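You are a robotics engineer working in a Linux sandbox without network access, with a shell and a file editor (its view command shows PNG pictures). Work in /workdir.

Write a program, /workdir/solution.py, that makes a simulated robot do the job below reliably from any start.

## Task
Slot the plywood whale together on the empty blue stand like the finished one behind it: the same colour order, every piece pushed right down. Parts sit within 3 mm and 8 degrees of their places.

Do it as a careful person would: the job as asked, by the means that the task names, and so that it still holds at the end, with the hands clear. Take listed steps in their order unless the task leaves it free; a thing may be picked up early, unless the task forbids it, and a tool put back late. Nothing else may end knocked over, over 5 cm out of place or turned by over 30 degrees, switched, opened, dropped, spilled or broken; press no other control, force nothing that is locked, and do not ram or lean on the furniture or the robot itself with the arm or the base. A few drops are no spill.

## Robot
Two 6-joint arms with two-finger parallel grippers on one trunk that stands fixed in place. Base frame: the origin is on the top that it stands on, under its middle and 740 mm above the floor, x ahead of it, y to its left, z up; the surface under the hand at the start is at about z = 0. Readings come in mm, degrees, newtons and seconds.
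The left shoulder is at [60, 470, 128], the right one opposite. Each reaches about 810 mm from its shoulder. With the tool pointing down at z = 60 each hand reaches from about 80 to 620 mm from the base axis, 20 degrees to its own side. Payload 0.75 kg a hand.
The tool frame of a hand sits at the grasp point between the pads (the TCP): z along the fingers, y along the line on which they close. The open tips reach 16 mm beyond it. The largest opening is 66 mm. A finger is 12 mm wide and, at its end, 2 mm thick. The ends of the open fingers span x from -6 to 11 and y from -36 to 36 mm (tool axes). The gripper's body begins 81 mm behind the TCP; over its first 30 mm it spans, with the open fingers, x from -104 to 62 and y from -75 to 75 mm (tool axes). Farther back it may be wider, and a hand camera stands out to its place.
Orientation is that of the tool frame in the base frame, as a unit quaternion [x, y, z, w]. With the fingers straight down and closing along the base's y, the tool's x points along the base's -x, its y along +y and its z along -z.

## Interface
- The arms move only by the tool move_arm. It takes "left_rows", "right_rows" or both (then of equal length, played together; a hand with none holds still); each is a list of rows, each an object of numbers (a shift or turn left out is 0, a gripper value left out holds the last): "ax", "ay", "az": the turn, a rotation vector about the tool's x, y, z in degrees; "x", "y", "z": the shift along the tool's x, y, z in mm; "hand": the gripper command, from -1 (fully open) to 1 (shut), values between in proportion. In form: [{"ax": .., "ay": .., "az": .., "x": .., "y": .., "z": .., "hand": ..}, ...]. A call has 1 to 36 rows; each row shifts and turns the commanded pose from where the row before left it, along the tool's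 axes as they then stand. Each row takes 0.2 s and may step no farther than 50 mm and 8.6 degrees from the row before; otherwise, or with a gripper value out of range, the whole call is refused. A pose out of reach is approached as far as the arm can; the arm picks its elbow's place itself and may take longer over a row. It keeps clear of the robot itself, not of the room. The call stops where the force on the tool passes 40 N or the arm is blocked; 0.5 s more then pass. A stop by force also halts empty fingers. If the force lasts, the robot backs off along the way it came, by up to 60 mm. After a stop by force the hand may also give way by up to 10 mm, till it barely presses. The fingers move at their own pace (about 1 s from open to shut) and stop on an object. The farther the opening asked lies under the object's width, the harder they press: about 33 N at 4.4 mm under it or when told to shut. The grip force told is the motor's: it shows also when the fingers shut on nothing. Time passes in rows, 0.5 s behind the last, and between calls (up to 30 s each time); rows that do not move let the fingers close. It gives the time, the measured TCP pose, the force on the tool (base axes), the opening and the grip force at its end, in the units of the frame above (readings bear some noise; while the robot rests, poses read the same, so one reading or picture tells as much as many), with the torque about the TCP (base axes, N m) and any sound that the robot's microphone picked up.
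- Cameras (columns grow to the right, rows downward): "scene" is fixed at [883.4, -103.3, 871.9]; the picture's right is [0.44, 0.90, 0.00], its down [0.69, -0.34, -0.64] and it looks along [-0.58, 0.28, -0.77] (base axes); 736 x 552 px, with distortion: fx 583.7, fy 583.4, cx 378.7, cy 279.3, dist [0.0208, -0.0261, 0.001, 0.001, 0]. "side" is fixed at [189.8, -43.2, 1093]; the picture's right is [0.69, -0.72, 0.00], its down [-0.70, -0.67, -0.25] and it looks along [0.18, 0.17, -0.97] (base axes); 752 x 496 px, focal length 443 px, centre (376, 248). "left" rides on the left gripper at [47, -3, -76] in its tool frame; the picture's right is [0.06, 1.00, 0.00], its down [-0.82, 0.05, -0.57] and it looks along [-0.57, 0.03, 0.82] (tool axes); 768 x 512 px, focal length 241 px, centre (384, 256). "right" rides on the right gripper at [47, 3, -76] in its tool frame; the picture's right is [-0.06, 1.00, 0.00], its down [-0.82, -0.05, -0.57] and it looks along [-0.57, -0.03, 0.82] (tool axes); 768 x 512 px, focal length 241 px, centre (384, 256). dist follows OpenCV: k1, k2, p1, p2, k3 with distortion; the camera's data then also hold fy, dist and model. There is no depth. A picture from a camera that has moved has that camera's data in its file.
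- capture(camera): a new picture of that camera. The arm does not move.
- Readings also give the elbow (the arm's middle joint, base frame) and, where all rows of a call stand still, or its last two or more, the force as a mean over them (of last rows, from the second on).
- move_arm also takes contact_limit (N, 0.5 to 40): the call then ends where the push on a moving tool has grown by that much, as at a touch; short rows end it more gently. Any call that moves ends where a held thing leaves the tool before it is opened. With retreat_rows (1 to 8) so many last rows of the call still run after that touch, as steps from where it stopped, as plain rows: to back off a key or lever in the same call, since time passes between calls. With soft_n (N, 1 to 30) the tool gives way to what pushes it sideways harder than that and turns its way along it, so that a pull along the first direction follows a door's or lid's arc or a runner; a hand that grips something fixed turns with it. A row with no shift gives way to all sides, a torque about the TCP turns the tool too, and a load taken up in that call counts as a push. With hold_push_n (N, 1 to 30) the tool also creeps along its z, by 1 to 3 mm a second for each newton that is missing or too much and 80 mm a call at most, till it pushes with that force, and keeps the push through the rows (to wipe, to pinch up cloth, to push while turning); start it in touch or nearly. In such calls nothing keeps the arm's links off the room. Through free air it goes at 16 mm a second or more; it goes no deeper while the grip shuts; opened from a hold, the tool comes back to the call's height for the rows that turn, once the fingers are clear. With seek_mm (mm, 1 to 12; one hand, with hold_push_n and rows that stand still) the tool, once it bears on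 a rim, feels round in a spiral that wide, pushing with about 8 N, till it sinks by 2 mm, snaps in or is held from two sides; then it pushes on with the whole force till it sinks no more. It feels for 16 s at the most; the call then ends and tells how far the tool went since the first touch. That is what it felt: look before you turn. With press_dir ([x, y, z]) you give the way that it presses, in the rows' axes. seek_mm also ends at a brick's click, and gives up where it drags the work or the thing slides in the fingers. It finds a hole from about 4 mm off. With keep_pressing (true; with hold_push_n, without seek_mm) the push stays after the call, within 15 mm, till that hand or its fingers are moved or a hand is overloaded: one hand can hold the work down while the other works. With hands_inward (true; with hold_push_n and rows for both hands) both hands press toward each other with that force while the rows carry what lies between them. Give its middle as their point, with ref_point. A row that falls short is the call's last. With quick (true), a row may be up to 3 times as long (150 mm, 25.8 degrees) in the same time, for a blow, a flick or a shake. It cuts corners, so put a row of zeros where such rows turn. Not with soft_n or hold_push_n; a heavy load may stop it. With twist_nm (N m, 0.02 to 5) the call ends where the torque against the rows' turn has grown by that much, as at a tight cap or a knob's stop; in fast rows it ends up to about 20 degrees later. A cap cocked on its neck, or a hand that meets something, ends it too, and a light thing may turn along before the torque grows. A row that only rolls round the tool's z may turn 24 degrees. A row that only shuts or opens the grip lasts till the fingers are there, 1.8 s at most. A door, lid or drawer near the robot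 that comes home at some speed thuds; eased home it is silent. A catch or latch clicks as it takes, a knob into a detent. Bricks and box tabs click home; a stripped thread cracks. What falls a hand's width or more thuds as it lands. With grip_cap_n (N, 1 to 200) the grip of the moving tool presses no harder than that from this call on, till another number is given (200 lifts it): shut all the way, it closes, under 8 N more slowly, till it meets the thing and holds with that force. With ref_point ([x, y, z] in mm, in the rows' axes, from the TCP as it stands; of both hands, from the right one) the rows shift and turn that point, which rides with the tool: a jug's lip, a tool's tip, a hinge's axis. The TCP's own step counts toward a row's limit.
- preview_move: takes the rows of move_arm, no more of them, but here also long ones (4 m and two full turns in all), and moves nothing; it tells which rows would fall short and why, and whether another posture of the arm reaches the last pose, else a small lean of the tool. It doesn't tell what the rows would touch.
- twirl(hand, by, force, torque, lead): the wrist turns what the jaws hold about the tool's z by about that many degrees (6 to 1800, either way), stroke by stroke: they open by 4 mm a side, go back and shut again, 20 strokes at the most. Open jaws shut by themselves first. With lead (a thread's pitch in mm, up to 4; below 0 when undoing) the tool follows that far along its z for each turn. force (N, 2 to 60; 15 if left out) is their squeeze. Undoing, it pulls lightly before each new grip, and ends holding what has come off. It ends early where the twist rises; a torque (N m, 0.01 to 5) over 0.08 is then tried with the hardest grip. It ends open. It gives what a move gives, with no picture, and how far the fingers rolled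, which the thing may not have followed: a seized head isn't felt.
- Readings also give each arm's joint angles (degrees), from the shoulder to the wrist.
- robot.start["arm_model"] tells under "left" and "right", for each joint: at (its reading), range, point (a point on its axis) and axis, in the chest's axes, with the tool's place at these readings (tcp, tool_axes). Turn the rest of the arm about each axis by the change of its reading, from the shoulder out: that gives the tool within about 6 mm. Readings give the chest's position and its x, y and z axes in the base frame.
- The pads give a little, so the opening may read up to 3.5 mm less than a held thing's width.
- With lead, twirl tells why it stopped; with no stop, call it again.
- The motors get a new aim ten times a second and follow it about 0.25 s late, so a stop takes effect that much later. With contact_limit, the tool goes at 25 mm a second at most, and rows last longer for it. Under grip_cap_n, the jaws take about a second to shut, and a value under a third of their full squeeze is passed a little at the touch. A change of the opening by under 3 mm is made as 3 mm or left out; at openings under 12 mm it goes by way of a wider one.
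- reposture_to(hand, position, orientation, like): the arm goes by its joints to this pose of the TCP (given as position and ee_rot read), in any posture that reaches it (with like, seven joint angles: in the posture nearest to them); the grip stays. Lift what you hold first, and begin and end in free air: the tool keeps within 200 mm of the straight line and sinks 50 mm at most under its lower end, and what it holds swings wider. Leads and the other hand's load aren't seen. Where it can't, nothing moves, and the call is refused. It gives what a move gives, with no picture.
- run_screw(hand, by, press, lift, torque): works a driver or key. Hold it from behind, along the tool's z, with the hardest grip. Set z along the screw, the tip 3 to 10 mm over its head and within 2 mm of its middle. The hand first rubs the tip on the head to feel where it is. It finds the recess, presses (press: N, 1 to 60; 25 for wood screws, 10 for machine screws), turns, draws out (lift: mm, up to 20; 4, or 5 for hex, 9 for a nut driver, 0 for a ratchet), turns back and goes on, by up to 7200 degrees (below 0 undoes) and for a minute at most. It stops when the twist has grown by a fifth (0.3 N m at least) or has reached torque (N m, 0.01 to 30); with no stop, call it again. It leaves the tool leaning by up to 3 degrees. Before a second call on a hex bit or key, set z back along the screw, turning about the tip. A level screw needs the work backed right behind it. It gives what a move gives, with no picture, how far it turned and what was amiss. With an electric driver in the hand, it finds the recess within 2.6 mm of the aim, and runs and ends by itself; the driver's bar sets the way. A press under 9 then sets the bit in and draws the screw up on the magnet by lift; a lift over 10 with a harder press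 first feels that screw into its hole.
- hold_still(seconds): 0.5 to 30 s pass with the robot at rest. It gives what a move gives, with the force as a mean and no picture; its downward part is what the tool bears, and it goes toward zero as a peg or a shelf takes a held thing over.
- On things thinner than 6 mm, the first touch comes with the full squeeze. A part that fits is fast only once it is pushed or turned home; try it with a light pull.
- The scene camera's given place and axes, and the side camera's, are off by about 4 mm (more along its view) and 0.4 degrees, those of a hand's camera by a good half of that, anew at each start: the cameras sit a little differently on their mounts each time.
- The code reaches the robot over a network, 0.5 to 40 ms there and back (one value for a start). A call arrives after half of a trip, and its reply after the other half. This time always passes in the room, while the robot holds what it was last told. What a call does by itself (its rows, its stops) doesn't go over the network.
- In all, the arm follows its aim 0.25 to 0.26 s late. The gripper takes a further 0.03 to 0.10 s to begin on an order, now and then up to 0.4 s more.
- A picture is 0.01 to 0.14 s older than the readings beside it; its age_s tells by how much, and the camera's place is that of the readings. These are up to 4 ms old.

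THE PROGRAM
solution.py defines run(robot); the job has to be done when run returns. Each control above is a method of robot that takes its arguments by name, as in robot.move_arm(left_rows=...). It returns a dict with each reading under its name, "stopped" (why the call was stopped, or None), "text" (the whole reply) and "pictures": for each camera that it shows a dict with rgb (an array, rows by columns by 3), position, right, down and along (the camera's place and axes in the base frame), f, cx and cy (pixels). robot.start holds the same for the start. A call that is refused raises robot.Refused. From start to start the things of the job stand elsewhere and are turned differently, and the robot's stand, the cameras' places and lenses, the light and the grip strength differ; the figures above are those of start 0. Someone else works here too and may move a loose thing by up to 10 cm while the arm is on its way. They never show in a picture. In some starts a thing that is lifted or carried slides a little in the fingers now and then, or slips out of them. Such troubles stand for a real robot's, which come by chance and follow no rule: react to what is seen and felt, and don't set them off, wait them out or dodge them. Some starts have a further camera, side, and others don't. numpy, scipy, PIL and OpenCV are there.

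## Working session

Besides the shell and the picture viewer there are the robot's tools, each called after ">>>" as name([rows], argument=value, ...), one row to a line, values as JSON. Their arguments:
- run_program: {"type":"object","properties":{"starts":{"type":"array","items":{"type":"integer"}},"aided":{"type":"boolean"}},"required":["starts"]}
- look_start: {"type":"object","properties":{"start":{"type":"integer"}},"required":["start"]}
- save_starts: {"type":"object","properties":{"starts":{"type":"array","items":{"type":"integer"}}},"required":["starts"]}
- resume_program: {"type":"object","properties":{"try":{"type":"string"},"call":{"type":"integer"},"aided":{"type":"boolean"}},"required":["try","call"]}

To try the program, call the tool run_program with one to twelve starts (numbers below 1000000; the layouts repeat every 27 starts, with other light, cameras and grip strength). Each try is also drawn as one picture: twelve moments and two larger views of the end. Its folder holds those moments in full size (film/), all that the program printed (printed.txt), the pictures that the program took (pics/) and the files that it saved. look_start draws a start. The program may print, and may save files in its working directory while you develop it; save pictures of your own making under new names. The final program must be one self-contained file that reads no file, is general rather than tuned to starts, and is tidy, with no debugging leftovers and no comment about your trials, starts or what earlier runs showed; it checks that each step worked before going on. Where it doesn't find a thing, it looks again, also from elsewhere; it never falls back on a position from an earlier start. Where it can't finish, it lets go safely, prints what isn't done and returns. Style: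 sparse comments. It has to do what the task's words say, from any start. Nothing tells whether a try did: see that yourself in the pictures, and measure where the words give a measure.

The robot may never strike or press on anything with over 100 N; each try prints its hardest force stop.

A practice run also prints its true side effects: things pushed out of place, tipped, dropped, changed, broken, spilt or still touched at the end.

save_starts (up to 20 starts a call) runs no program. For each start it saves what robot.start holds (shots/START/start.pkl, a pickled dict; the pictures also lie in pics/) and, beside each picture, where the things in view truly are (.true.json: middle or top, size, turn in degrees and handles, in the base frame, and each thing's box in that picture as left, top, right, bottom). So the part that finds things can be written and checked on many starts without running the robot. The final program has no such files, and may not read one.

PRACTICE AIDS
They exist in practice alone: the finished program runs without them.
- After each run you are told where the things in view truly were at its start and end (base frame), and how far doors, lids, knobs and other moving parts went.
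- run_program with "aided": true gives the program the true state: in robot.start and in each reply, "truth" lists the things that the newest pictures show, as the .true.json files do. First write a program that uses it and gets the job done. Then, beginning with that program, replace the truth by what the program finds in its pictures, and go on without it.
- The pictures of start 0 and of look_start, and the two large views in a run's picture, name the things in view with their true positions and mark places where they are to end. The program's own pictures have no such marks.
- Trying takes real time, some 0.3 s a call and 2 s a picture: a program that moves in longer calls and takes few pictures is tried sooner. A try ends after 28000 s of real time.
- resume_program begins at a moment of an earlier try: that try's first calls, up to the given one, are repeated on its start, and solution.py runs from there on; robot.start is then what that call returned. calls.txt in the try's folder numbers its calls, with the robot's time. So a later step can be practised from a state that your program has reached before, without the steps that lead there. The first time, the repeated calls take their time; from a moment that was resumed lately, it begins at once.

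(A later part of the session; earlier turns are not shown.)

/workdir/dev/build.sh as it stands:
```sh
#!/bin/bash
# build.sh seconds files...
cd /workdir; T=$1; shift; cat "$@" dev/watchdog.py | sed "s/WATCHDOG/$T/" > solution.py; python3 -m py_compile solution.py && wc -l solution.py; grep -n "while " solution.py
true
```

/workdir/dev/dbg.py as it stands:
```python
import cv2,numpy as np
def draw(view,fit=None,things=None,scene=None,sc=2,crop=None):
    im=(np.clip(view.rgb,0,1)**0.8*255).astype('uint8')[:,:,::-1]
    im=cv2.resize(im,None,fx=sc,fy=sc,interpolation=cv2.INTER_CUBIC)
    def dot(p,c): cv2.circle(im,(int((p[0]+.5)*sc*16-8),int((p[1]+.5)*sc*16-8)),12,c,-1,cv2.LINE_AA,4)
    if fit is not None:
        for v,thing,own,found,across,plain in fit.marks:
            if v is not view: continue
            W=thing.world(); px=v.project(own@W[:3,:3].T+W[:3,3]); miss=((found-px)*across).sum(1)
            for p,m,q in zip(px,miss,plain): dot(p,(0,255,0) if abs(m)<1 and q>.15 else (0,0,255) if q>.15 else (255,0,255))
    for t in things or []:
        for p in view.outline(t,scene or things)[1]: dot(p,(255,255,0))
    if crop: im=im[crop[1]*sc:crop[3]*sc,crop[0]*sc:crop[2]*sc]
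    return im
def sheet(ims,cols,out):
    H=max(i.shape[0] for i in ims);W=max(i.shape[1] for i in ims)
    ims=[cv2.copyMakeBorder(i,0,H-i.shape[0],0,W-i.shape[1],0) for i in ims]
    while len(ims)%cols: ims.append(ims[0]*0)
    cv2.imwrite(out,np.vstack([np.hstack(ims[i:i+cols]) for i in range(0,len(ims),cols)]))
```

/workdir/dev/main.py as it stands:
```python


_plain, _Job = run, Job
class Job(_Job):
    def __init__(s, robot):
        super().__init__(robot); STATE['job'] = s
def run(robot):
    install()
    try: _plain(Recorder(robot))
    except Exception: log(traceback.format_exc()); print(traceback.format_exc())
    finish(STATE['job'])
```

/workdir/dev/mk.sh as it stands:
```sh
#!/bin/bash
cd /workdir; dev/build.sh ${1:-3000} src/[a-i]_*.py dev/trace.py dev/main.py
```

>>> run_program(starts=[21601,21873,22145,22417,22689,22961,23233,23505,23777,24049,24321,24596])

```text
start 21601: the program ran to its end; ended at 862 s after 413 calls; force stops 0; side effects: none; picture: runs/025_start21601/film.png
truly, at the start (base frame, mm): blue whale stand middle [399.0, -56.0, 12.0], turned -76.0 degrees; whale body middle [135.0, -152.0, 78.0], turned 71.0 degrees; red whale rib middle [315.0, -312.0, 61.0], turned 96.0 degrees; orange whale rib middle [189.0, 164.0, 60.0], turned 71.0 degrees; yellow whale rib middle [216.0, 244.0, 58.0], turned 71.0 degrees; green whale rib middle [324.0, -395.0, 54.0], turned 96.0 degrees; blue whale rib middle [176.0, 124.0, 48.0], turned 71.0 degrees; purple whale rib middle [311.0, -270.0, 43.0], turned 96.0 degrees; whale tail middle [320.0, -354.0, 43.0], turned 96.0 degrees; whale spout middle [202.0, 204.0, 43.0], turned 71.0 degrees; grooved block middle [318.0, -333.0, 11.0], turned 96.0 degrees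; grooved block middle [196.0, 184.0, 11.0], turned 71.0 degrees; grooved rail middle [130.0, -166.0, 11.0], turned 71.0 degrees
truly, at the end (base frame, mm): blue whale stand middle [398.0, -57.0, 12.0], turned -76.0 degrees; whale body middle [400.0, -66.0, 78.0], turned -76.0 degrees; red whale rib middle [382.0, 7.0, 95.0], turned 104.0 degrees; orange whale rib middle [389.0, -20.0, 94.0], turned 104.0 degrees; yellow whale rib middle [396.0, -47.0, 92.0], turned -76.0 degrees; green whale rib middle [402.0, -74.0, 88.0], turned 105.0 degrees; blue whale rib middle [409.0, -101.0, 82.0], turned -76.0 degrees; purple whale rib middle [416.0, -128.0, 77.0], turned 104.0 degrees; whale tail middle [430.0, -182.0, 147.0], turned 104.0 degrees; whale spout middle [375.0, 36.0, 137.0], turned 104.0 degrees; grooved block middle [317.0, -332.0, 11.0], turned 96.0 degrees; grooved block middle [196.0, 185.0, 11.0], turned 71.0 degrees; grooved rail middle [130.0, -166.0, 11.0], turned 71.0 degrees
The whale is finished.

start 21873: the program ran to its end; ended at 908 s after 434 calls; force stops 0; side effects: none; picture: runs/025_start21873/film.png
truly, at the start (base frame, mm): blue whale stand middle [297.0, -10.0, 12.0], turned 74.0 degrees; whale body middle [137.0, 20.0, 78.0], turned 106.0 degrees; red whale rib middle [131.0, -244.0, 61.0], turned 115.0 degrees; orange whale rib middle [379.0, 226.0, 60.0], turned 90.0 degrees; yellow whale rib middle [379.0, 310.0, 58.0], turned 90.0 degrees; green whale rib middle [167.0, -320.0, 54.0], turned 115.0 degrees; blue whale rib middle [379.0, 184.0, 48.0], turned 90.0 degrees; purple whale rib middle [113.0, -206.0, 43.0], turned 115.0 degrees; whale tail middle [149.0, -282.0, 43.0], turned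 115.0 degrees; whale spout middle [379.0, 268.0, 43.0], turned 90.0 degrees; grooved block middle [379.0, 247.0, 11.0], turned 90.0 degrees; grooved rail middle [141.0, 5.0, 11.0], turned 106.0 degrees; grooved block middle [140.0, -263.0, 11.0], turned 115.0 degrees
truly, at the end (base frame, mm): blue whale stand middle [297.0, -11.0, 12.0], turned 74.0 degrees; whale body middle [300.0, -2.0, 78.0], turned 74.0 degrees; red whale rib middle [279.0, -74.0, 95.0], turned 74.0 degrees; orange whale rib middle [287.0, -47.0, 94.0], turned 73.0 degrees; yellow whale rib middle [295.0, -20.0, 92.0], turned 73.0 degrees; green whale rib middle [302.0, 6.0, 88.0], turned -106.0 degrees; blue whale rib middle [310.0, 33.0, 82.0], turned 74.0 degrees; purple whale rib middle [318.0, 60.0, 77.0], turned 74.0 degrees; whale tail middle [334.0, 114.0, 147.0], turned 74.0 degrees; whale spout middle [271.0, -103.0, 137.0], turned 74.0 degrees; grooved block middle [380.0, 248.0, 11.0], turned 88.0 degrees; grooved block middle [140.0, -263.0, 11.0], turned 115.0 degrees
the spout isn't where it was
The whale is finished.

start 22145: the program ran to its end; ended at 923 s after 448 calls; force stops 0; side effects: none; picture: runs/025_start22145/film.png
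truly, at the start (base frame, mm): blue whale stand middle [348.0, 77.0, 12.0], turned 72.0 degrees; whale body middle [180.0, 147.0, 78.0], turned 73.0 degrees; red whale rib middle [355.0, -146.0, 61.0], turned 94.0 degrees; orange whale rib middle [240.0, 387.0, 60.0], turned 56.0 degrees; yellow whale rib middle [286.0, 457.0, 58.0], turned 56.0 degrees; green whale rib middle [361.0, -230.0, 54.0], turned 94.0 degrees; blue whale rib middle [216.0, 353.0, 48.0], turned 56.0 degrees; purple whale rib middle [352.0, -104.0, 43.0], turned 94.0 degrees; whale tail middle [358.0, -188.0, 43.0], turned 94.0 degrees; whale spout middle [263.0, 422.0, 43.0], turned 56.0 degrees; grooved block middle [356.0, -167.0, 11.0], turned 94.0 degrees; grooved block middle [251.0, 405.0, 11.0], turned 56.0 degrees; grooved rail middle [176.0, 132.0, 11.0], turned 73.0 degrees
truly, at the end (base frame, mm): blue whale stand middle [349.0, 78.0, 12.0], turned 71.0 degrees; whale body middle [352.0, 87.0, 78.0], turned 71.0 degrees; red whale rib middle [327.0, 16.0, 95.0], turned 71.0 degrees; orange whale rib middle [337.0, 43.0, 94.0], turned 70.0 degrees; yellow whale rib middle [346.0, 69.0, 92.0], turned 70.0 degrees; green whale rib middle [354.0, 95.0, 88.0], turned -109.0 degrees; blue whale rib middle [364.0, 122.0, 82.0], turned 71.0 degrees; purple whale rib middle [372.0, 148.0, 77.0], turned -109.0 degrees; whale tail middle [391.0, 201.0, 147.0], turned -109.0 degrees; whale spout middle [318.0, -12.0, 137.0], turned 71.0 degrees; grooved block middle [251.0, 404.0, 11.0], turned 56.0 degrees; grooved block middle [356.0, -168.0, 11.0], turned 94.0 degrees; grooved rail middle [176.0, 132.0, 11.0], turned 73.0 degrees
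The whale is finished.

start 22417: the program ran to its end; ended at 909 s after 421 calls; force stops 0; side effects: none; picture: runs/025_start22417/film.png
truly, at the start (base frame, mm): blue whale stand middle [226.0, -68.0, 12.0], turned 81.0 degrees; whale body middle [106.0, -86.0, 78.0], turned 85.0 degrees; red whale rib middle [284.0, -288.0, 61.0], turned 123.0 degrees; orange whale rib middle [70.0, 222.0, 60.0], turned 61.0 degrees; yellow whale rib middle [111.0, 296.0, 58.0], turned 61.0 degrees; green whale rib middle [330.0, -359.0, 54.0], turned 123.0 degrees; blue whale rib middle [50.0, 185.0, 48.0], turned 61.0 degrees; purple whale rib middle [262.0, -253.0, 43.0], turned 123.0 degrees; whale tail middle [307.0, -323.0, 43.0], turned 123.0 degrees; whale spout middle [91.0, 259.0, 43.0], turned 61.0 degrees; grooved block middle [296.0, -306.0, 11.0], turned 123.0 degrees; grooved block middle [80.0, 241.0, 11.0], turned 61.0 degrees; grooved rail middle [105.0, -101.0, 11.0], turned 85.0 degrees
truly, at the end (base frame, mm): blue whale stand middle [226.0, -68.0, 12.0], turned 81.0 degrees; whale body middle [227.0, -59.0, 78.0], turned 81.0 degrees; red whale rib middle [215.0, -133.0, 95.0], turned 81.0 degrees; orange whale rib middle [220.0, -106.0, 94.0], turned -100.0 degrees; yellow whale rib middle [224.0, -78.0, 92.0], turned -99.0 degrees; green whale rib middle [229.0, -50.0, 88.0], turned 81.0 degrees; blue whale rib middle [233.0, -23.0, 82.0], turned -99.0 degrees; purple whale rib middle [237.0, 5.0, 77.0], turned 81.0 degrees; whale tail middle [246.0, 61.0, 147.0], turned 81.0 degrees; whale spout middle [211.0, -163.0, 137.0], turned 80.0 degrees; grooved block middle [295.0, -305.0, 11.0], turned 123.0 degrees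; grooved block middle [81.0, 241.0, 11.0], turned 61.0 degrees
The whale is finished.

start 22689: the program ran to its end; ended at 982 s after 452 calls; force stops 0; side effects: none; picture: runs/025_start22689/film.png
truly, at the start (base frame, mm): blue whale stand middle [317.0, -128.0, 12.0], turned -90.0 degrees; whale body middle [123.0, -78.0, 78.0], turned 112.0 degrees; red whale rib middle [209.0, -378.0, 61.0], turned 114.0 degrees; orange whale rib middle [319.0, 85.0, 60.0], turned 55.0 degrees; yellow whale rib middle [367.0, 154.0, 58.0], turned 55.0 degrees; green whale rib middle [244.0, -454.0, 54.0], turned 114.0 degrees; blue whale rib middle [295.0, 51.0, 48.0], turned 55.0 degrees; purple whale rib middle [192.0, -339.0, 43.0], turned 114.0 degrees; whale tail middle [226.0, -416.0, 43.0], turned 114.0 degrees; whale spout middle [343.0, 119.0, 43.0], turned 55.0 degrees; grooved block middle [331.0, 102.0, 11.0], turned 55.0 degrees; grooved rail middle [129.0, -92.0, 11.0], turned 112.0 degrees; grooved block middle [218.0, -397.0, 11.0], turned 114.0 degrees; finished whale model middle [-41.0, -218.0, 92.0], turned 107.0 degrees
truly, at the end (base frame, mm): blue whale stand middle [318.0, -127.0, 12.0], turned -90.0 degrees; whale body middle [318.0, -136.0, 78.0], turned -90.0 degrees; red whale rib middle [318.0, -61.0, 95.0], turned 91.0 degrees; orange whale rib middle [318.0, -89.0, 94.0], turned 90.0 degrees; yellow whale rib middle [318.0, -117.0, 92.0], turned -89.0 degrees; green whale rib middle [318.0, -145.0, 88.0], turned 90.0 degrees; blue whale rib middle [318.0, -173.0, 82.0], turned -90.0 degrees; purple whale rib middle [318.0, -201.0, 77.0], turned 90.0 degrees; whale tail middle [319.0, -257.0, 147.0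], turned -90.0 degrees; whale spout middle [318.0, -31.0, 137.0], turned 90.0 degrees; grooved block middle [217.0, -396.0, 11.0], turned 114.0 degrees; grooved block middle [332.0, 104.0, 11.0], turned 55.0 degrees
the purple rib is out of reach
The whale is finished.

start 22961: the program ran to its end; ended at 805 s after 388 calls; force stops 0; side effects: none; picture: runs/025_start22961/film.png
truly, at the start (base frame, mm): blue whale stand middle [276.0, 51.0, 12.0], turned -71.0 degrees; whale body middle [95.0, 165.0, 78.0], turned 76.0 degrees; red whale rib middle [149.0, -223.0, 61.0], turned 78.0 degrees; orange whale rib middle [330.0, 343.0, 60.0], turned 127.0 degrees; yellow whale rib middle [279.0, 410.0, 58.0], turned 127.0 degrees; green whale rib middle [131.0, -305.0, 54.0], turned 78.0 degrees; blue whale rib middle [355.0, 309.0, 48.0], turned 127.0 degrees; purple whale rib middle [158.0, -182.0, 43.0], turned 78.0 degrees; whale tail middle [140.0, -264.0, 43.0], turned 78.0 degrees; whale spout middle [305.0, 376.0, 43.0], turned 127.0 degrees; grooved block middle [317.0, 359.0, 11.0], turned 127.0 degrees; grooved block middle [144.0, -244.0, 11.0], turned 78.0 degrees; grooved rail middle [91.0, 150.0, 11.0], turned 76.0 degrees; finished whale model middle [-2.0, -212.0, 92.0], turned 96.0 degrees
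truly, at the end (base frame, mm): blue whale stand middle [276.0, 51.0, 12.0], turned -71.0 degrees; whale body middle [279.0, 42.0, 78.0], turned -71.0 degrees; red whale rib middle [255.0, 113.0, 95.0], turned -71.0 degrees; orange whale rib middle [264.0, 87.0, 94.0], turned 109.0 degrees; yellow whale rib middle [273.0, 60.0, 92.0], turned 108.0 degrees; green whale rib middle [282.0, 34.0, 88.0], turned -71.0 degrees; blue whale rib middle [291.0, 7.0, 82.0], turned 108.0 degrees; purple whale rib middle [300.0, -19.0, 77.0], turned -71.0 degrees; whale tail middle [318.0, -72.0, 147.0], turned -71.0 degrees; whale spout middle [246.0, 142.0, 137.0], turned 109.0 degrees; grooved block middle [317.0, 360.0, 11.0], turned 127.0 degrees; grooved block middle [144.0, -244.0, 11.0], turned 78.0 degrees; finished whale model middle [-2.0, -212.0, 92.0], turned 96.0 degrees
The whale is finished.

start 23233: the program ran to its end; ended at 870 s after 410 calls; force stops 0; side effects: none; picture: runs/025_start23233/film.png
truly, at the start (base frame, mm): blue whale stand middle [156.0, -40.0, 12.0], turned -86.0 degrees; whale body middle [290.0, 1.0, 78.0], turned -71.0 degrees; red whale rib middle [80.0, 190.0, 61.0], turned -110.0 degrees; orange whale rib middle [51.0, -246.0, 60.0], turned -94.0 degrees; yellow whale rib middle [45.0, -330.0, 58.0], turned -94.0 degrees; green whale rib middle [109.0, 269.0, 54.0], turned -110.0 degrees; blue whale rib middle [54.0, -204.0, 48.0], turned -94.0 degrees; purple whale rib middle [66.0, 151.0, 43.0], turned -110.0 degrees; whale tail middle [94.0, 230.0, 43.0], turned -110.0 degrees; whale spout middle [48.0, -288.0, 43.0], turned -94.0 degrees; grooved rail middle [285.0, 16.0, 11.0], turned -71.0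 degrees; finished whale model middle [422.0, 321.0, 92.0], turned -48.0 degrees; grooved block middle [49.0, -267.0, 11.0], turned -94.0 degrees; grooved block middle [87.0, 210.0, 11.0], turned -110.0 degrees
truly, at the end (base frame, mm): blue whale stand middle [157.0, -40.0, 12.0], turned -86.0 degrees; whale body middle [157.0, -49.0, 78.0], turned -86.0 degrees; red whale rib middle [152.0, 26.0, 95.0], turned 94.0 degrees; orange whale rib middle [154.0, -2.0, 94.0], turned -86.0 degrees; yellow whale rib middle [156.0, -30.0, 92.0], turned -86.0 degrees; green whale rib middle [158.0, -57.0, 88.0], turned 94.0 degrees; blue whale rib middle [160.0, -85.0, 82.0], turned -86.0 degrees; purple whale rib middle [162.0, -113.0, 77.0], turned 94.0 degrees; whale tail middle [166.0, -169.0, 147.0], turned 94.0 degrees; whale spout middle [150.0, 56.0, 137.0], turned -86.0 degrees; finished whale model middle [422.0, 321.0, 92.0], turned -48.0 degrees; grooved block middle [49.0, -267.0, 11.0], turned -94.0 degrees; grooved block middle [88.0, 211.0, 11.0], turned -110.0 degrees
The whale is finished.

start 23505: the program ran to its end; ended at 1724 s after 618 calls; force stops 0; side effects: none; picture: runs/025_start23505/film.png
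truly, at the start (base frame, mm): blue whale stand middle [277.0, -103.0, 12.0], turned 88.0 degrees; whale body middle [148.0, -96.0, 78.0], turned 96.0 degrees; red whale rib middle [360.0, -354.0, 61.0], turned 102.0 degrees; orange whale rib middle [271.0, 112.0, 60.0], turned 80.0 degrees; yellow whale rib middle [285.0, 195.0, 58.0], turned 80.0 degrees; green whale rib middle [378.0, -436.0, 54.0], turned 102.0 degrees; blue whale rib middle [264.0, 70.0, 48.0], turned 80.0 degrees; purple whale rib middle [350.0, -313.0, 43.0], turned 102.0 degrees; whale tail middle [369.0, -395.0, 43.0], turned 102.0 degrees; whale spout middle [278.0, 153.0, 43.0], turned 80.0 degrees; grooved block middle [364.0, -375.0, 11.0], turned 102.0 degrees; grooved block middle [274.0, 132.0, 11.0], turned 80.0 degrees; grooved rail middle [149.0, -112.0, 11.0], turned 96.0 degrees; finished whale model middle [27.0, -223.0, 92.0], turned 87.0 degrees
truly, at the end (base frame, mm): blue whale stand middle [278.0, -103.0, 12.0], turned 88.0 degrees; whale body middle [278.0, -94.0, 78.0], turned 88.0 degrees; red whale rib middle [276.0, -169.0, 95.0], turned 88.0 degrees; orange whale rib middle [277.0, -141.0, 94.0], turned -92.0 degrees; yellow whale rib middle [278.0, -113.0, 92.0], turned -92.0 degrees; green whale rib middle [279.0, -85.0, 88.0], turned 88.0 degrees; blue whale rib middle [279.0, -58.0, 82.0], turned 88.0 degrees; purple whale rib middle [280.0, -30.0, 77.0], turned 87.0 degrees; whale tail middle [282.0, 26.0, 147.0], turned 88.0 degrees; whale spout middle [275.0, -200.0, 137.0], turned -92.0 degrees; grooved block middle [364.0, -374.0, 11.0], turned 103.0 degrees; grooved block middle [274.0, 133.0, 11.0], turned 80.0 degrees; finished whale model middle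 [27.0, -223.0, 92.0], turned 87.0 degrees
the yellow rib has moved
the yellow rib isn't where it was
the yellow rib isn't where it was
the yellow rib isn't where it was
the yellow rib has moved
the orange rib has moved
the orange rib isn't where it was
the orange rib isn't where it was
the orange rib isn't where it was
the orange rib isn't where it was
the orange rib isn't where it was
the orange rib isn't where it was
the orange rib isn't where it was
the orange rib has moved
no way for the right arm
the orange rib has moved
the orange rib isn't where it was
the orange rib isn't where it was
the orange rib isn't where it was
the orange rib isn't where it was
the orange rib has moved
no way for the right arm
The whale is finished.

start 23777: the program ran to its end; ended at 914 s after 430 calls; force stops 0; side effects: none; picture: runs/025_start23777/film.png
truly, at the start (base frame, mm): blue whale stand middle [227.0, -23.0, 12.0], turned 107.0 degrees; whale body middle [97.0, 71.0, 78.0], turned 89.0 degrees; red whale rib middle [289.0, -296.0, 61.0], turned 109.0 degrees; orange whale rib middle [221.0, 254.0, 60.0], turned 96.0 degrees; yellow whale rib middle [212.0, 338.0, 58.0], turned 96.0 degrees; green whale rib middle [316.0, -375.0, 54.0], turned 109.0 degrees; blue whale rib middle [225.0, 212.0, 48.0], turned 96.0 degrees; purple whale rib middle [275.0, -256.0, 43.0], turned 109.0 degrees; whale tail middle [303.0, -336.0, 43.0], turned 109.0 degrees; whale spout middle [216.0, 296.0, 43.0], turned 96.0 degrees; grooved block middle [218.0, 275.0, 11.0], turned 96.0 degrees; grooved rail middle [97.0, 56.0, 11.0], turned 89.0 degrees; grooved block middle [296.0, -316.0, 11.0], turned 109.0 degrees
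truly, at the end (base frame, mm): blue whale stand middle [227.0, -24.0, 12.0], turned 107.0 degrees; whale body middle [224.0, -15.0, 78.0], turned 107.0 degrees; red whale rib middle [246.0, -87.0, 95.0], turned 106.0 degrees; orange whale rib middle [238.0, -60.0, 94.0], turned -74.0 degrees; yellow whale rib middle [230.0, -34.0, 92.0], turned -74.0 degrees; green whale rib middle [221.0, -7.0, 88.0], turned 107.0 degrees; blue whale rib middle [213.0, 20.0, 82.0], turned 107.0 degrees; purple whale rib middle [205.0, 46.0, 77.0], turned 107.0 degrees; whale tail middle [189.0, 101.0, 147.0], turned 107.0 degrees; whale spout middle [255.0, -116.0, 137.0], turned -74.0 degrees; grooved block middle [296.0, -316.0, 11.0], turned 109.0 degrees; grooved block middle [218.0, 275.0, 11.0], turned 96.0 degrees
The whale is finished.

start 24049: the program ran to its end; ended at 943 s after 441 calls; force stops 0; side effects: none; picture: runs/025_start24049/film.png
truly, at the start (base frame, mm): blue whale stand middle [135.0, -2.0, 12.0], turned -88.0 degrees; whale body middle [275.0, -73.0, 78.0], turned -71.0 degrees; red whale rib middle [193.0, 230.0, 61.0], turned -113.0 degrees; orange whale rib middle [56.0, -216.0, 60.0], turned -104.0 degrees; yellow whale rib middle [37.0, -297.0, 58.0], turned -104.0 degrees; green whale rib middle [226.0, 307.0, 54.0], turned -113.0 degrees; blue whale rib middle [66.0, -175.0, 48.0], turned -104.0 degrees; purple whale rib middle [177.0, 191.0, 43.0], turned -113.0 degrees; whale tail middle [210.0, 268.0, 43.0], turned -113.0 degrees; whale spout middle [47.0, -256.0, 43.0], turned -104.0 degrees; grooved rail middle [270.0, -58.0, 11.0], turned -71.0 degrees; grooved block middle [202.0, 249.0, 11.0],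 turned -113.0 degrees; finished whale model middle [429.0, 337.0, 92.0], turned -67.0 degrees; grooved block middle [51.0, -236.0, 11.0], turned -104.0 degrees
truly, at the end (base frame, mm): blue whale stand middle [136.0, -3.0, 12.0], turned -88.0 degrees; whale body middle [136.0, -12.0, 78.0], turned -88.0 degrees; red whale rib middle [134.0, 63.0, 95.0], turned -88.0 degrees; orange whale rib middle [134.0, 35.0, 94.0], turned 94.0 degrees; yellow whale rib middle [135.0, 7.0, 92.0], turned 92.0 degrees; green whale rib middle [137.0, -20.0, 88.0], turned -88.0 degrees; blue whale rib middle [137.0, -48.0, 82.0], turned -88.0 degrees; purple whale rib middle [138.0, -76.0, 77.0], turned 92.0 degrees; whale tail middle [140.0, -132.0, 147.0], turned 92.0 degrees; whale spout middle [132.0, 93.0, 137.0], turned -88.0 degrees; finished whale model middle [429.0, 337.0, 92.0], turned -67.0 degrees; grooved block middle [202.0, 250.0, 11.0], turned -113.0 degrees; grooved block middle [51.0, -236.0, 11.0], turned -104.0 degrees
The whale is finished.

start 24321: the program ran to its end; ended at 822 s after 415 calls; force stops 0; side effects: none; picture: runs/025_start24321/film.png
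truly, at the start (base frame, mm): blue whale stand middle [249.0, 82.0, 12.0], turned 97.0 degrees; whale body middle [123.0, 161.0, 78.0], turned 81.0 degrees; red whale rib middle [298.0, -190.0, 61.0], turned 54.0 degrees; orange whale rib middle [228.0, 341.0, 60.0], turned 93.0 degrees; yellow whale rib middle [224.0, 425.0, 58.0], turned 93.0 degrees; green whale rib middle [248.0, -258.0, 54.0], turned 54.0 degrees; blue whale rib middle [230.0, 299.0, 48.0], turned 93.0 degrees; purple whale rib middle [323.0, -156.0, 43.0], turned 54.0 degrees; whale tail middle [273.0, -224.0, 43.0], turned 54.0 degrees; whale spout middle [226.0, 383.0, 43.0], turned 93.0 degrees; grooved block middle [286.0, -207.0, 11.0], turned 54.0 degrees; grooved block middle [227.0, 362.0, 11.0], turned 93.0 degrees; grooved rail middle [121.0, 146.0, 11.0], turned 81.0 degrees; finished whale model middle [75.0, -219.0, 92.0], turned 86.0 degrees
truly, at the end (base frame, mm): blue whale stand middle [250.0, 82.0, 12.0], turned 97.0 degrees; whale body middle [249.0, 91.0, 78.0], turned 97.0 degrees; red whale rib middle [257.0, 17.0, 95.0], turned -83.0 degrees; orange whale rib middle [254.0, 44.0, 94.0], turned 97.0 degrees; yellow whale rib middle [251.0, 72.0, 92.0], turned 97.0 degrees; green whale rib middle [248.0, 100.0, 88.0], turned -83.0 degrees; blue whale rib middle [244.0, 127.0, 82.0], turned -83.0 degrees; purple whale rib middle [241.0, 155.0, 77.0], turned 97.0 degrees; whale tail middle [234.0, 211.0, 147.0], turned 97.0 degrees; whale spout middle [261.0, -13.0, 137.0], turned 97.0 degrees; grooved block middle [227.0, 362.0, 11.0], turned 93.0 degrees; grooved block middle [286.0, -207.0, 11.0], turned 54.0 degrees; finished whale model middle [75.0, -219.0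, 92.0], turned 86.0 degrees; grooved rail middle [121.0, 146.0, 11.0], turned 81.0 degrees
The whale is finished.

start 24596: the program ran to its end; ended at 942 s after 433 calls; force stops 0; side effects: none; picture: runs/025_start24596/film.png
truly, at the start (base frame, mm): blue whale stand middle [127.0, -114.0, 12.0], turned 79.0 degrees; whale body middle [265.0, -148.0, 78.0], turned -89.0 degrees; red whale rib middle [45.0, 188.0, 61.0], turned -99.0 degrees; orange whale rib middle [235.0, -382.0, 60.0], turned -63.0 degrees; yellow whale rib middle [273.0, -457.0, 58.0], turned -63.0 degrees; green whale rib middle [58.0, 271.0, 54.0], turned -99.0 degrees; blue whale rib middle [215.0, -344.0, 48.0], turned -63.0 degrees; purple whale rib middle [39.0, 147.0, 43.0], turned -99.0 degrees; whale tail middle [52.0, 229.0, 43.0], turned -99.0 degrees; whale spout middle [254.0, -419.0, 43.0], turned -63.0 degrees; grooved block middle [244.0, -400.0, 11.0], turned -63.0 degrees; finished whale model middle [434.0, 62.0, 92.0], turned -90.0 degrees
truly, at the end (base frame, mm): blue whale stand middle [127.0, -114.0, 12.0], turned 79.0 degrees; whale body middle [129.0, -105.0, 78.0], turned 79.0 degrees; red whale rib middle [114.0, -178.0, 95.0], turned 78.0 degrees; orange whale rib middle [120.0, -151.0, 94.0], turned -101.0 degrees; yellow whale rib middle [125.0, -124.0, 92.0], turned -102.0 degrees; green whale rib middle [131.0, -96.0, 88.0], turned 80.0 degrees; blue whale rib middle [136.0, -69.0, 82.0], turned -101.0 degrees; purple whale rib middle [142.0, -42.0, 77.0], turned 79.0 degrees; whale tail middle [153.0, 13.0, 147.0], turned 79.0 degrees; whale spout middle [108.0, -208.0, 137.0], turned -101.0 degrees; grooved block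 middle [244.0, -400.0, 11.0], turned -63.0 degrees; grooved rail middle [265.0, -132.0, 11.0], turned -89.0 degrees; grooved block middle [48.0, 209.0, 11.0], turned -99.0 degrees
The whale is finished.
```

```bash
cd /workdir; ls runs/025_start23505; ls runs/025_start23505/pics | wc -l; ls runs/025_start23505/pics | head -20; head -30 runs/025_start23505/calls.txt | cut -c1-200; df -h /workdir | tail -1
```

```text
calls.txt
film
film.png
pics
printed.txt
solution.py
356
000_left.json
000_left.png
000_right.json
000_right.png
000_scene.json
000_scene.png
000_side.json
000_side.png
004_scene.json
004_scene.png
007_left.json
007_left.png
011_left.json
011_left.png
014_left.json
014_left.png
019_left.json
019_left.png
021_left.json
021_left.png
1 6.8 s move_arm
2 10.2 s move_arm
3 10.2 s capture
4 18.9 s move_arm
5 18.9 s capture
6 28.4 s move_arm
7 32.2 s move_arm
8 32.2 s capture
9 41.8 s move_arm
10 41.8 s capture
11 50.2 s move_arm
12 55.7 s move_arm
13 55.7 s capture
14 60.6 s move_arm
15 60.6 s capture
16 65.8 s move_arm
17 65.8 s capture
18 75.9 s move_arm
19 76.0 s capture
20 84.5 s move_arm
21 92.2 s move_arm
22 93.8 s move_arm
23 93.8 s capture
24 101.0 s move_arm
25 101.0 s capture
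26 105.6 s move_arm
27 105.7 s capture
28 115.6 s move_arm
29 115.7 s capture
30 115.7 s capture
/dev/vda        252G   12G   70G  14% /
```

View /workdir/runs/025_start23505/film.png

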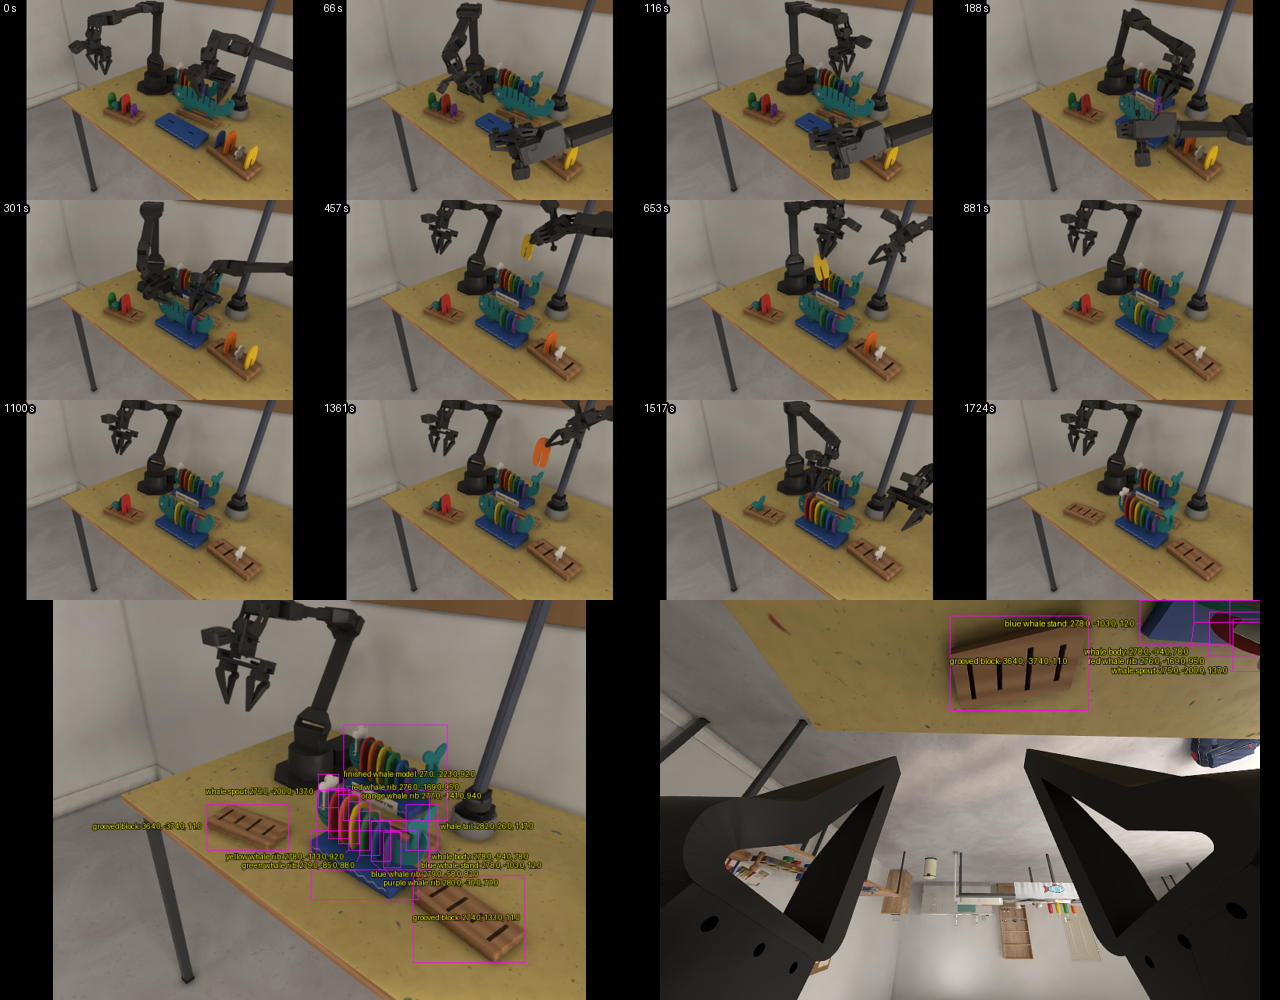

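```bash
cd /workdir; awk '$2>400 && $2<900' runs/025_start23505/calls.txt | grep capture | tr '\n' ';' | cut -c1-2500; echo; ls runs/025_start23505/pics | grep png | tr '\n' ' '; cat runs/025_start23505/pics/011_left.json; cat dev/base.py | head -60; cat dev/trace.py
```

```text
193 423.7 s capture;197 435.1 s capture;205 472.6 s capture;214 518.8 s capture;223 557.2 s capture;232 596.5 s capture;239 628.8 s capture;242 636.0 s capture;252 667.4 s capture;253 667.5 s capture;255 670.0 s capture;256 670.0 s capture;259 674.1 s capture;261 677.1 s capture;262 677.1 s capture;265 681.6 s capture;270 690.4 s capture;274 695.3 s capture;275 695.3 s capture;277 703.3 s capture;278 703.4 s capture;281 708.1 s capture;293 746.9 s capture;297 758.7 s capture;305 792.1 s capture;313 827.1 s capture;321 862.5 s capture;

000_left.png 000_right.png 000_scene.png 000_side.png 004_scene.png 007_left.png 011_left.png 014_left.png 019_left.png 021_left.png 024_right.png 027_right.png 033_right.png 036_right.png 038_right.png 041_right.png 042_scene.png 045_right.png 056_left.png 057_right.png 059_left.png 060_right.png 065_left.png 067_left.png 071_left.png 072_right.png 076_right.png 077_scene.png 080_right.png 090_left.png 091_right.png 093_left.png 094_right.png 099_left.png 101_left.png 102_right.png 106_left.png 109_left.png 113_left.png 114_right.png 120_left.png 121_scene.png 124_left.png 136_right.png 137_left.png 139_right.png 140_left.png 145_right.png 147_right.png 148_left.png 152_right.png 155_right.png 158_right.png 163_right.png 164_left.png 166_right.png 167_scene.png 170_right.png 182_left.png 183_right.png 186_left.png 187_right.png 189_left.png 191_left.png 192_right.png 196_left.png 200_left.png 205_left.png 206_right.png 208_left.png 209_scene.png 212_left.png 223_right.png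 228_right.png 237_right.png 248_right.png 258_right.png 268_right.png 276_right.png 279_right.png 290_left.png 291_right.png 293_left.png 294_right.png 297_left.png 299_left.png 300_right.png 303_left.png 309_left.png 313_left.png 314_right.png 316_left.png 317_scene.png 320_left.png 333_right.png 337_right.png 346_right.png 354_right.png 363_right.png 373_right.png 382_right.png 389_right.png 398_right.png 407_right.png 415_right.png 425_right.png 429_right.png 437_right.png 444_right.png 453_right.png 461_right.png 468_right.png 475_right.png 485_right.png 489_right.png 499_left.png 500_right.png 502_left.png 503_right.png 506_left.png 508_left.png 509_right.png 512_left.png 517_left.png 522_left.png 523_right.png 526_right.png 527_scene.png 530_right.png 539_left.png 540_right.png 542_left.png 543_right.png 547_left.png 549_left.png 550_right.png 553_left.png 558_left.png 562_left.png 563_right.png 566_left.png 567_scene.png 570_left.png 581_right.png 585_right.png 595_left.png 596_right.png 599_left.png 600_right.png 603_left.png 605_left.png 606_right.png 609_left.png 611_left.png 615_left.png 616_right.png 620_right.png 621_scene.png 624_right.png 633_left.png 634_right.png 636_left.png 637_right.png 640_left.png 642_left.png 643_right.png 646_left.png 648_left.png 649_right.png 651_left.png 653_left.png 654_right.png 657_left.png 659_left.png 663_left.png 664_right.png 668_left.png 669_right.png {"position": [110.1, 210.4, 162.0], "right": [0.2316, -0.7433, 0.6275], "down": [-0.9447, -0.3258, -0.0374], "along": [0.2323, -0.5842, -0.7777], "f": 240.7, "cx": 384.0, "cy": 256.0, "age_s": 0.112}import sys,pickle,time,glob,os,re; sys.path.insert(0,'/workdir/dev'); import tab
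exec(''.join(open(f).read() for f in sorted(glob.glob('/workdir/src/[a-i]_*.py')))); exec(open('/workdir/dev/trace.py').read())
from PIL import Image
from dbg import sheet
class Rec:
    def __init__(s,run):
        s.dir=f'/workdir/runs/{run}'; s.log,s.shots,s.start,s.balance=pickle.load(open(s.dir+'/rec.pkl','rb'))[:4]; s.text=open(s.dir+'/log.txt').read()
        fs=[f for f in sorted(glob.glob(s.dir+'/pics/*.png'),key=lambda f:int(os.path.basename(f).split('_')[0])) if '/000_' not in f]; cs=[i+1 for i,x in enumerate(s.log) if x[3]]; s.files=dict(zip(cs,fs))
    def picture(s,call,cam):
        for c in range(call,call-4,-1):
            if cam in s.log[c-1][3]:
                p=dict(s.log[c-1][3][cam]); p['rgb']=np.array(Image.open(s.files[c]).convert('RGB')); return p
    def shot(s,call): return next(x for x in s.shots if x[0]==call)
    def view(s,call,cam):
        _,cams,C,W,A,part=s.shot(call)
        balls=np.vstack([np.c_[apply(T,hand_balls(max(g,6))[:,:3]),hand_balls(max(g,6))[:,3]] for q,g,T in A.values()])
        return View(s.picture(call,cam),Thing(cam,pose=C[cam]),balls,s.balance[cam]),W
    def shows(s): return [(int(a)+1,b) for a,b in re.findall(r'(\d+) +SHOW (\w+)',s.text)]
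def rect(v,T,x0,x1,z0,z1,sc,y=0,flat=False,grid=10):
    X,Z=np.meshgrid(np.arange(x0,x1,1/sc)+.5/sc,np.arange(z1,z0,-1/sc)-.5/sc)
    px=v.project(apply(T,np.stack([X,Z,X*0+y] if flat else [X,X*0+y,Z],-1)))[0]
    im=(np.clip(sample(v.rgb,px),0,1)**.7*255).astype('uint8')[:,:,::-1].copy(); o=im.copy()
    for x in range(int(np.ceil(x0/grid))*grid,x1,grid): cv2.line(o,(int((x-x0)*sc),0),(int((x-x0)*sc),9999),(0,0,0),1); cv2.putText(im,str(x),(int((x-x0)*sc)+2,12),0,.4,(0,0,255))
    for z in range(int(np.ceil(z0/grid))*grid,z1,grid): cv2.line(o,(0,int((z1-z)*sc)),(9999,int((z1-z)*sc)),(0,0,0),1); cv2.putText(im,str(z),(2,int((z1-z)*sc)-2),0,.4,(0,0,255))
    return cv2.addWeighted(im,.75,o,.25,0)


# ---- practice only: logging, overlays, recording
import pickle, time, os, functools, traceback
np.set_printoptions(precision=2, suppress=True, linewidth=220)
LOG = []
T0 = time.time()
STATE = {'n': 0, 'depth': 0, 'calls': 0, 'job': None}
def log(*a):
    with open('log.txt', 'a') as f: print('%3d' % STATE['calls'], ' ' * STATE['depth'], *a, file=f)
class Recorder:
    def __init__(s, robot): s.robot = robot; s.start = robot.start; s.Refused = robot.Refused
    def __getattr__(s, name):
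        def call(**k):
            STATE['calls'] += 1
            r = getattr(s.robot, name)(**k)
            LOG.append((name, k, {a: b for a, b in r.items() if a != 'pictures'}, {c: {a: b for a, b in p.items() if a != 'rgb'} for c, p in r.get('pictures', {}).items()}))
            if name == 'move_arm':
                STATE['last'] = r
                if r['stopped'] or any(w in r['text'] for w in ('short', 'ound', 'thud', 'click', 'clear')): log('TEXT', r['stopped'], r['text'][:400].replace('\n', ' | '))
            return r
        return call
def overlay(view, fit, name, sc=1.5):
    im = cv2.resize((np.clip(view.rgb, 0, 1) ** 0.8 * 255).astype('uint8')[:, :, ::-1], None, fx=sc, fy=sc, interpolation=cv2.INTER_CUBIC)
    for v, thing, own, found, across, plain, _ in fit.marks:
        if v is view:
            px = view.slopes(thing, own, across)[0]; miss = ((found - px) * across).sum(1)
            for p, m, q in zip(px, miss, plain):
                cv2.circle(im, (int((p[0] + .5) * sc * 16 - 8), int((p[1] + .5) * sc * 16 - 8)), 10, (0, 255, 0) if abs(m) < 1.2 and q > .15 else (0, 0, 255) if q > .15 else (255, 0, 255), -1, cv2.LINE_AA, 4)
    os.makedirs('ov', exist_ok=True); cv2.imwrite(f'ov/{name}.jpg', im, [cv2.IMWRITE_JPEG_QUALITY, 88])
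def nm(a):
    if isinstance(a, (Thing, Arm)): return a.name
    if isinstance(a, (int, float, str, np.floating)): return str(a if isinstance(a, str) else round(float(a), 1))
    return '.'
def traced(cls, name, after=None, head=True):
    f = getattr(cls, name)
    @functools.wraps(f)
    def g(self, *a, **k):
        STATE['insp'] = name == 'inspect' or STATE.get('insp') and name != 'fit'
        if head: log(name, *[nm(x) for x in a if nm(x) != '.'])
        STATE['depth'] += 1; t = time.process_time()
        try:
            r = f(self, *a, **k)
            if after: after(self, r, time.process_time() - t, *a, **k)
            return r
        except Stuck as e:
            if not getattr(e, 'told', 0): log('STUCK', e); e.told = 1
            raise
        finally: STATE['depth'] -= 1
    setattr(cls, name, g)
def after_follow(arm, r, t, path, free=True):
    d = arm.pose()[:3, 3] - arm.chain.tool(path[-1])[:3, 3]; s = STATE['last']
    log('>', arm.name[0], len(path), 'free' if free else 'push', 'miss', d.round(1), (arm.q - path[-1]), 'gap', arm.gap, 'F', np.round(s[arm.name + '_ft_force']), 'q', arm.q.round().astype(int))
SHOTS = []
def after_look(job, r, t, cameras, *subjects):
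    if r is None: return
    views, fit = r
    for k, v in enumerate(views):
        overlay(v, fit, '%03d_%s' % (STATE['calls'], v.camera.name))
    things = list(dict.fromkeys(m[1] for m in fit.marks))
    log('look', *[v.camera.name[:2] for v in views], '%.1fs' % t, 'chi %.0f' % fit.surprise, ' '.join('%s %.2f/%d' % (x.name[:3], *fit.support(*job.group(x))) for x in subjects if x in job.scene))
    p = STATE.get('part')
    if p in job.scene and p.host in job.scene and p.seats and np.linalg.norm(p.offset()[:2]) < 20:
        log('    ', p.name, 'off', p.offset(), 'sd', job.belief.spread(p, p.host).round(1), 'sup %.2f/%d' % fit.support(p), 'in', p.parent and p.parent.name, slide(p), 'lean %.1f' % job.body.offset()[3] if p is not job.body else '')
    elif p in job.scene: log('    ', p.name, 'sup %.2f/%d' % fit.support(p), slide(p))
    if STATE.get('insp'): [log('    ', x.name, x.offset(), '%.2f/%d' % fit.support(x)) for x in job.parts if x in job.scene and x.seats]
    SHOTS.append((STATE['calls'], [v.camera.name for v in views], {x.name: x.world() for x in job.fixed + [a.camera for a in job.arms]}, {x.name: x.world() for x in job.scene}, {a.name: (a.q, a.gap, a.pose()) for a in job.arms}, nm(p)))
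def slide(p):
    return to_vec(shift(*-PAD) @ p.pose @ inv(STATE['held']) @ shift(*PAD)).round(1) if p.parent is not None and 'hand' in p.parent.name else ''
def tilt_of(g): return '%.0f@%.0f,%.0f' % (np.degrees(np.arctan2(g[2, 0] * -1, -g[2, 2])), *apply(g, PAD)[[0, 2]])
def after_plan(job, r, t, part):
    STATE['part'] = part
    if r is None: return log('%.1fs' % t, 'no plan')
    log('%.1fs' % t, r.arm.name, tilt_of(r.grasp.frame), 'w%.0f' % r.grasp.width, None if r.place is None else to_vec(r.place).round(), 'noseat' if r.seat is None else '', '' if r.place is None else 'crowd %.1f' % crowding(Grasp(0, inv(part.pose), PLY), r.grasp))
def after_take(job, r, t, arm, part, grasp): STATE['held'] = part.pose
def after_identify(job, r, t, view, *a):
    log('%.1fs' % t, 'missing', [x.name for x in job.holders + job.parts if x not in job.scene], 'colours', bool(job.ribs[0].seats), 'slots', bool(job.body.seats))
def after_sweep(hunt, r, t, group, plane, reach, *a):
    if reach[0] > 17 and group[0].name != 'ghost': log('sweep', group[0].name, group[0].colour, reach, '%.2f' % r[0], to_vec(inv(group[0].world()) @ r[1] @ group[0].world()).round() if reach[0] < 200 else (r[1] @ group[0].world())[:2, 3].round(), '%.1fs' % t)
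def after_fallen(job, r, t, views, part):
    log('fallen', part.name, '%.1fs' % t, np.round(r), (apply(part.pose, part.shape.middle).round(), part.pose[:3, 1].round(2), part.pose[:3, 2].round(2)) if part in job.scene else '')
def after_try(job, r, t, views, thing, poses, *a): log('try', thing.name, len(poses), '%.2f' % r[0], '%.1fs' % t)
def install():
    traced(Job, 'find_fallen', after_fallen, False); traced(Job, 'try_poses', after_try, False)
    traced(Arm, 'follow', after_follow, False); traced(Arm, 'grip', lambda a, r, t, g: log('gap', a.gap, STATE['last'][a.name + '_grasp_force']))
    traced(Job, 'look', after_look, False); traced(Job, 'plan', after_plan); traced(Job, 'take', after_take); traced(Job, 'identify', after_identify, False); traced(Hunt, 'sweep', after_sweep, False)
    for n in TRACE:
        if hasattr(Job, n): traced(Job, n)
TRACE = ['calibrate', 'watch', 'pick', 'hand_over', 'insert', 'park', 'survey', 'press', 'inspect', 'forget', 'fit', 'next_view', 'set_down', 'recover', 'drag']
def finish(job):
    pickle.dump((LOG, SHOTS, {k: v for k, v in job.robot.start.items() if k != 'pictures'}, job.balance), open('rec.pkl', 'wb'))
    for a in job.arms: log(a.name, 'base', to_vec(a.chain.parent.pose), 'off', a.chain.offsets, 'cam', a.camera.pose[:3, 3], 'fr', a.friction)
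    for x in job.scene:
        if "'" not in x.name: log('END', x.name, apply(x.world(), x.shape.middle).round(1), '%.1f' % heading(x.world()), x.offset() if x in job.parts and x.seats else '')
    print('real %.0f cpu %.0f calls %d' % (time.time() - T0, time.process_time(), STATE['calls']))
```

```bash
cd /workdir; python3 - <<'E'
import cv2,numpy as np
ns=[223,228,237,248,268,276,333,337,346,425,429,485]
ims=[]
for n in ns:
    im=cv2.imread(f'runs/025_start23505/pics/{n}_right.png'); im=cv2.resize(im,None,fx=.62,fy=.62,interpolation=cv2.INTER_AREA); cv2.putText(im,str(n),(5,20),0,.7,(255,0,255),2); ims.append(im)
cv2.imwrite('/tmp/s.png',np.vstack([np.hstack(ims[i:i+3]) for i in range(0,12,3)]))
E
```

```text
(no output)
```

View /tmp/s.png

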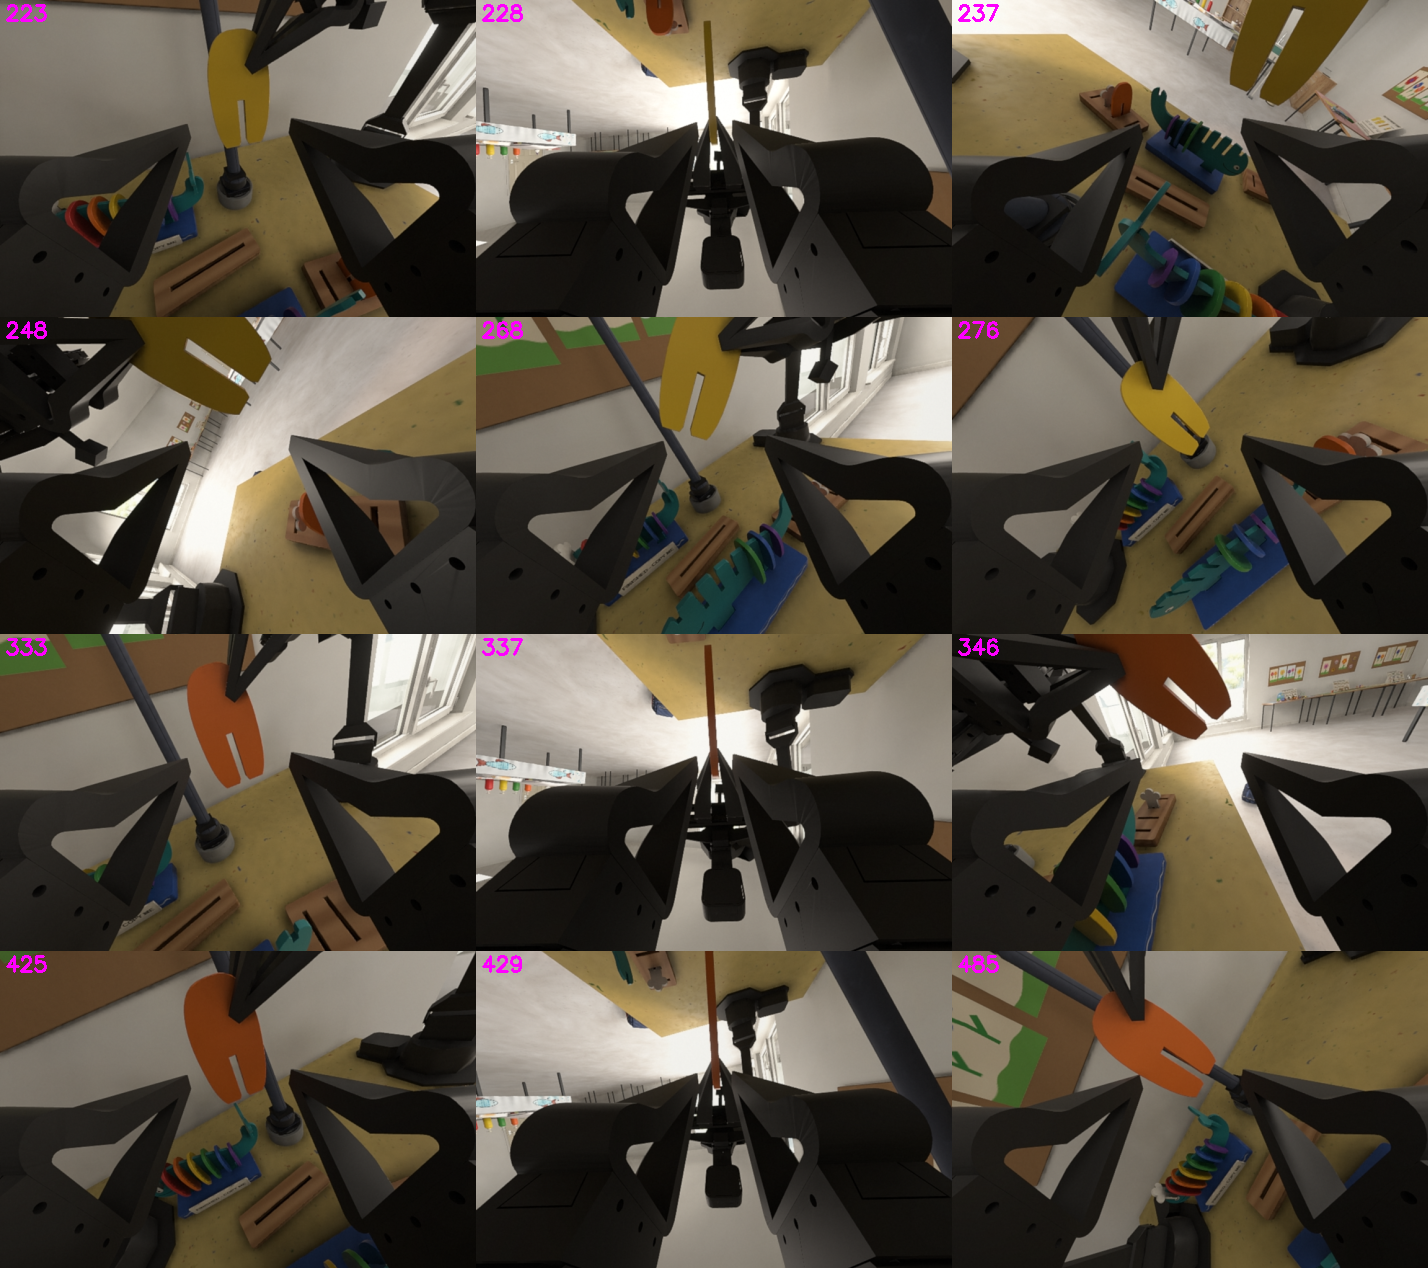

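```bash
cd /workdir; dev/mk.sh 1500; timeout 300 python3 dev/mock.py 15 --blind | tail -3
```

```text
2058 solution.py
4:and cameras are off their readings. One hand carries a part while the other's camera watches it go in.
1588:    """Builds the whale: one hand holds a part while the other's camera watches it go in."""
The whale is finished.
real 23 cpu 28 calls 261
calls 261 rows 2970 pics 141 time 22.8306565284729
```

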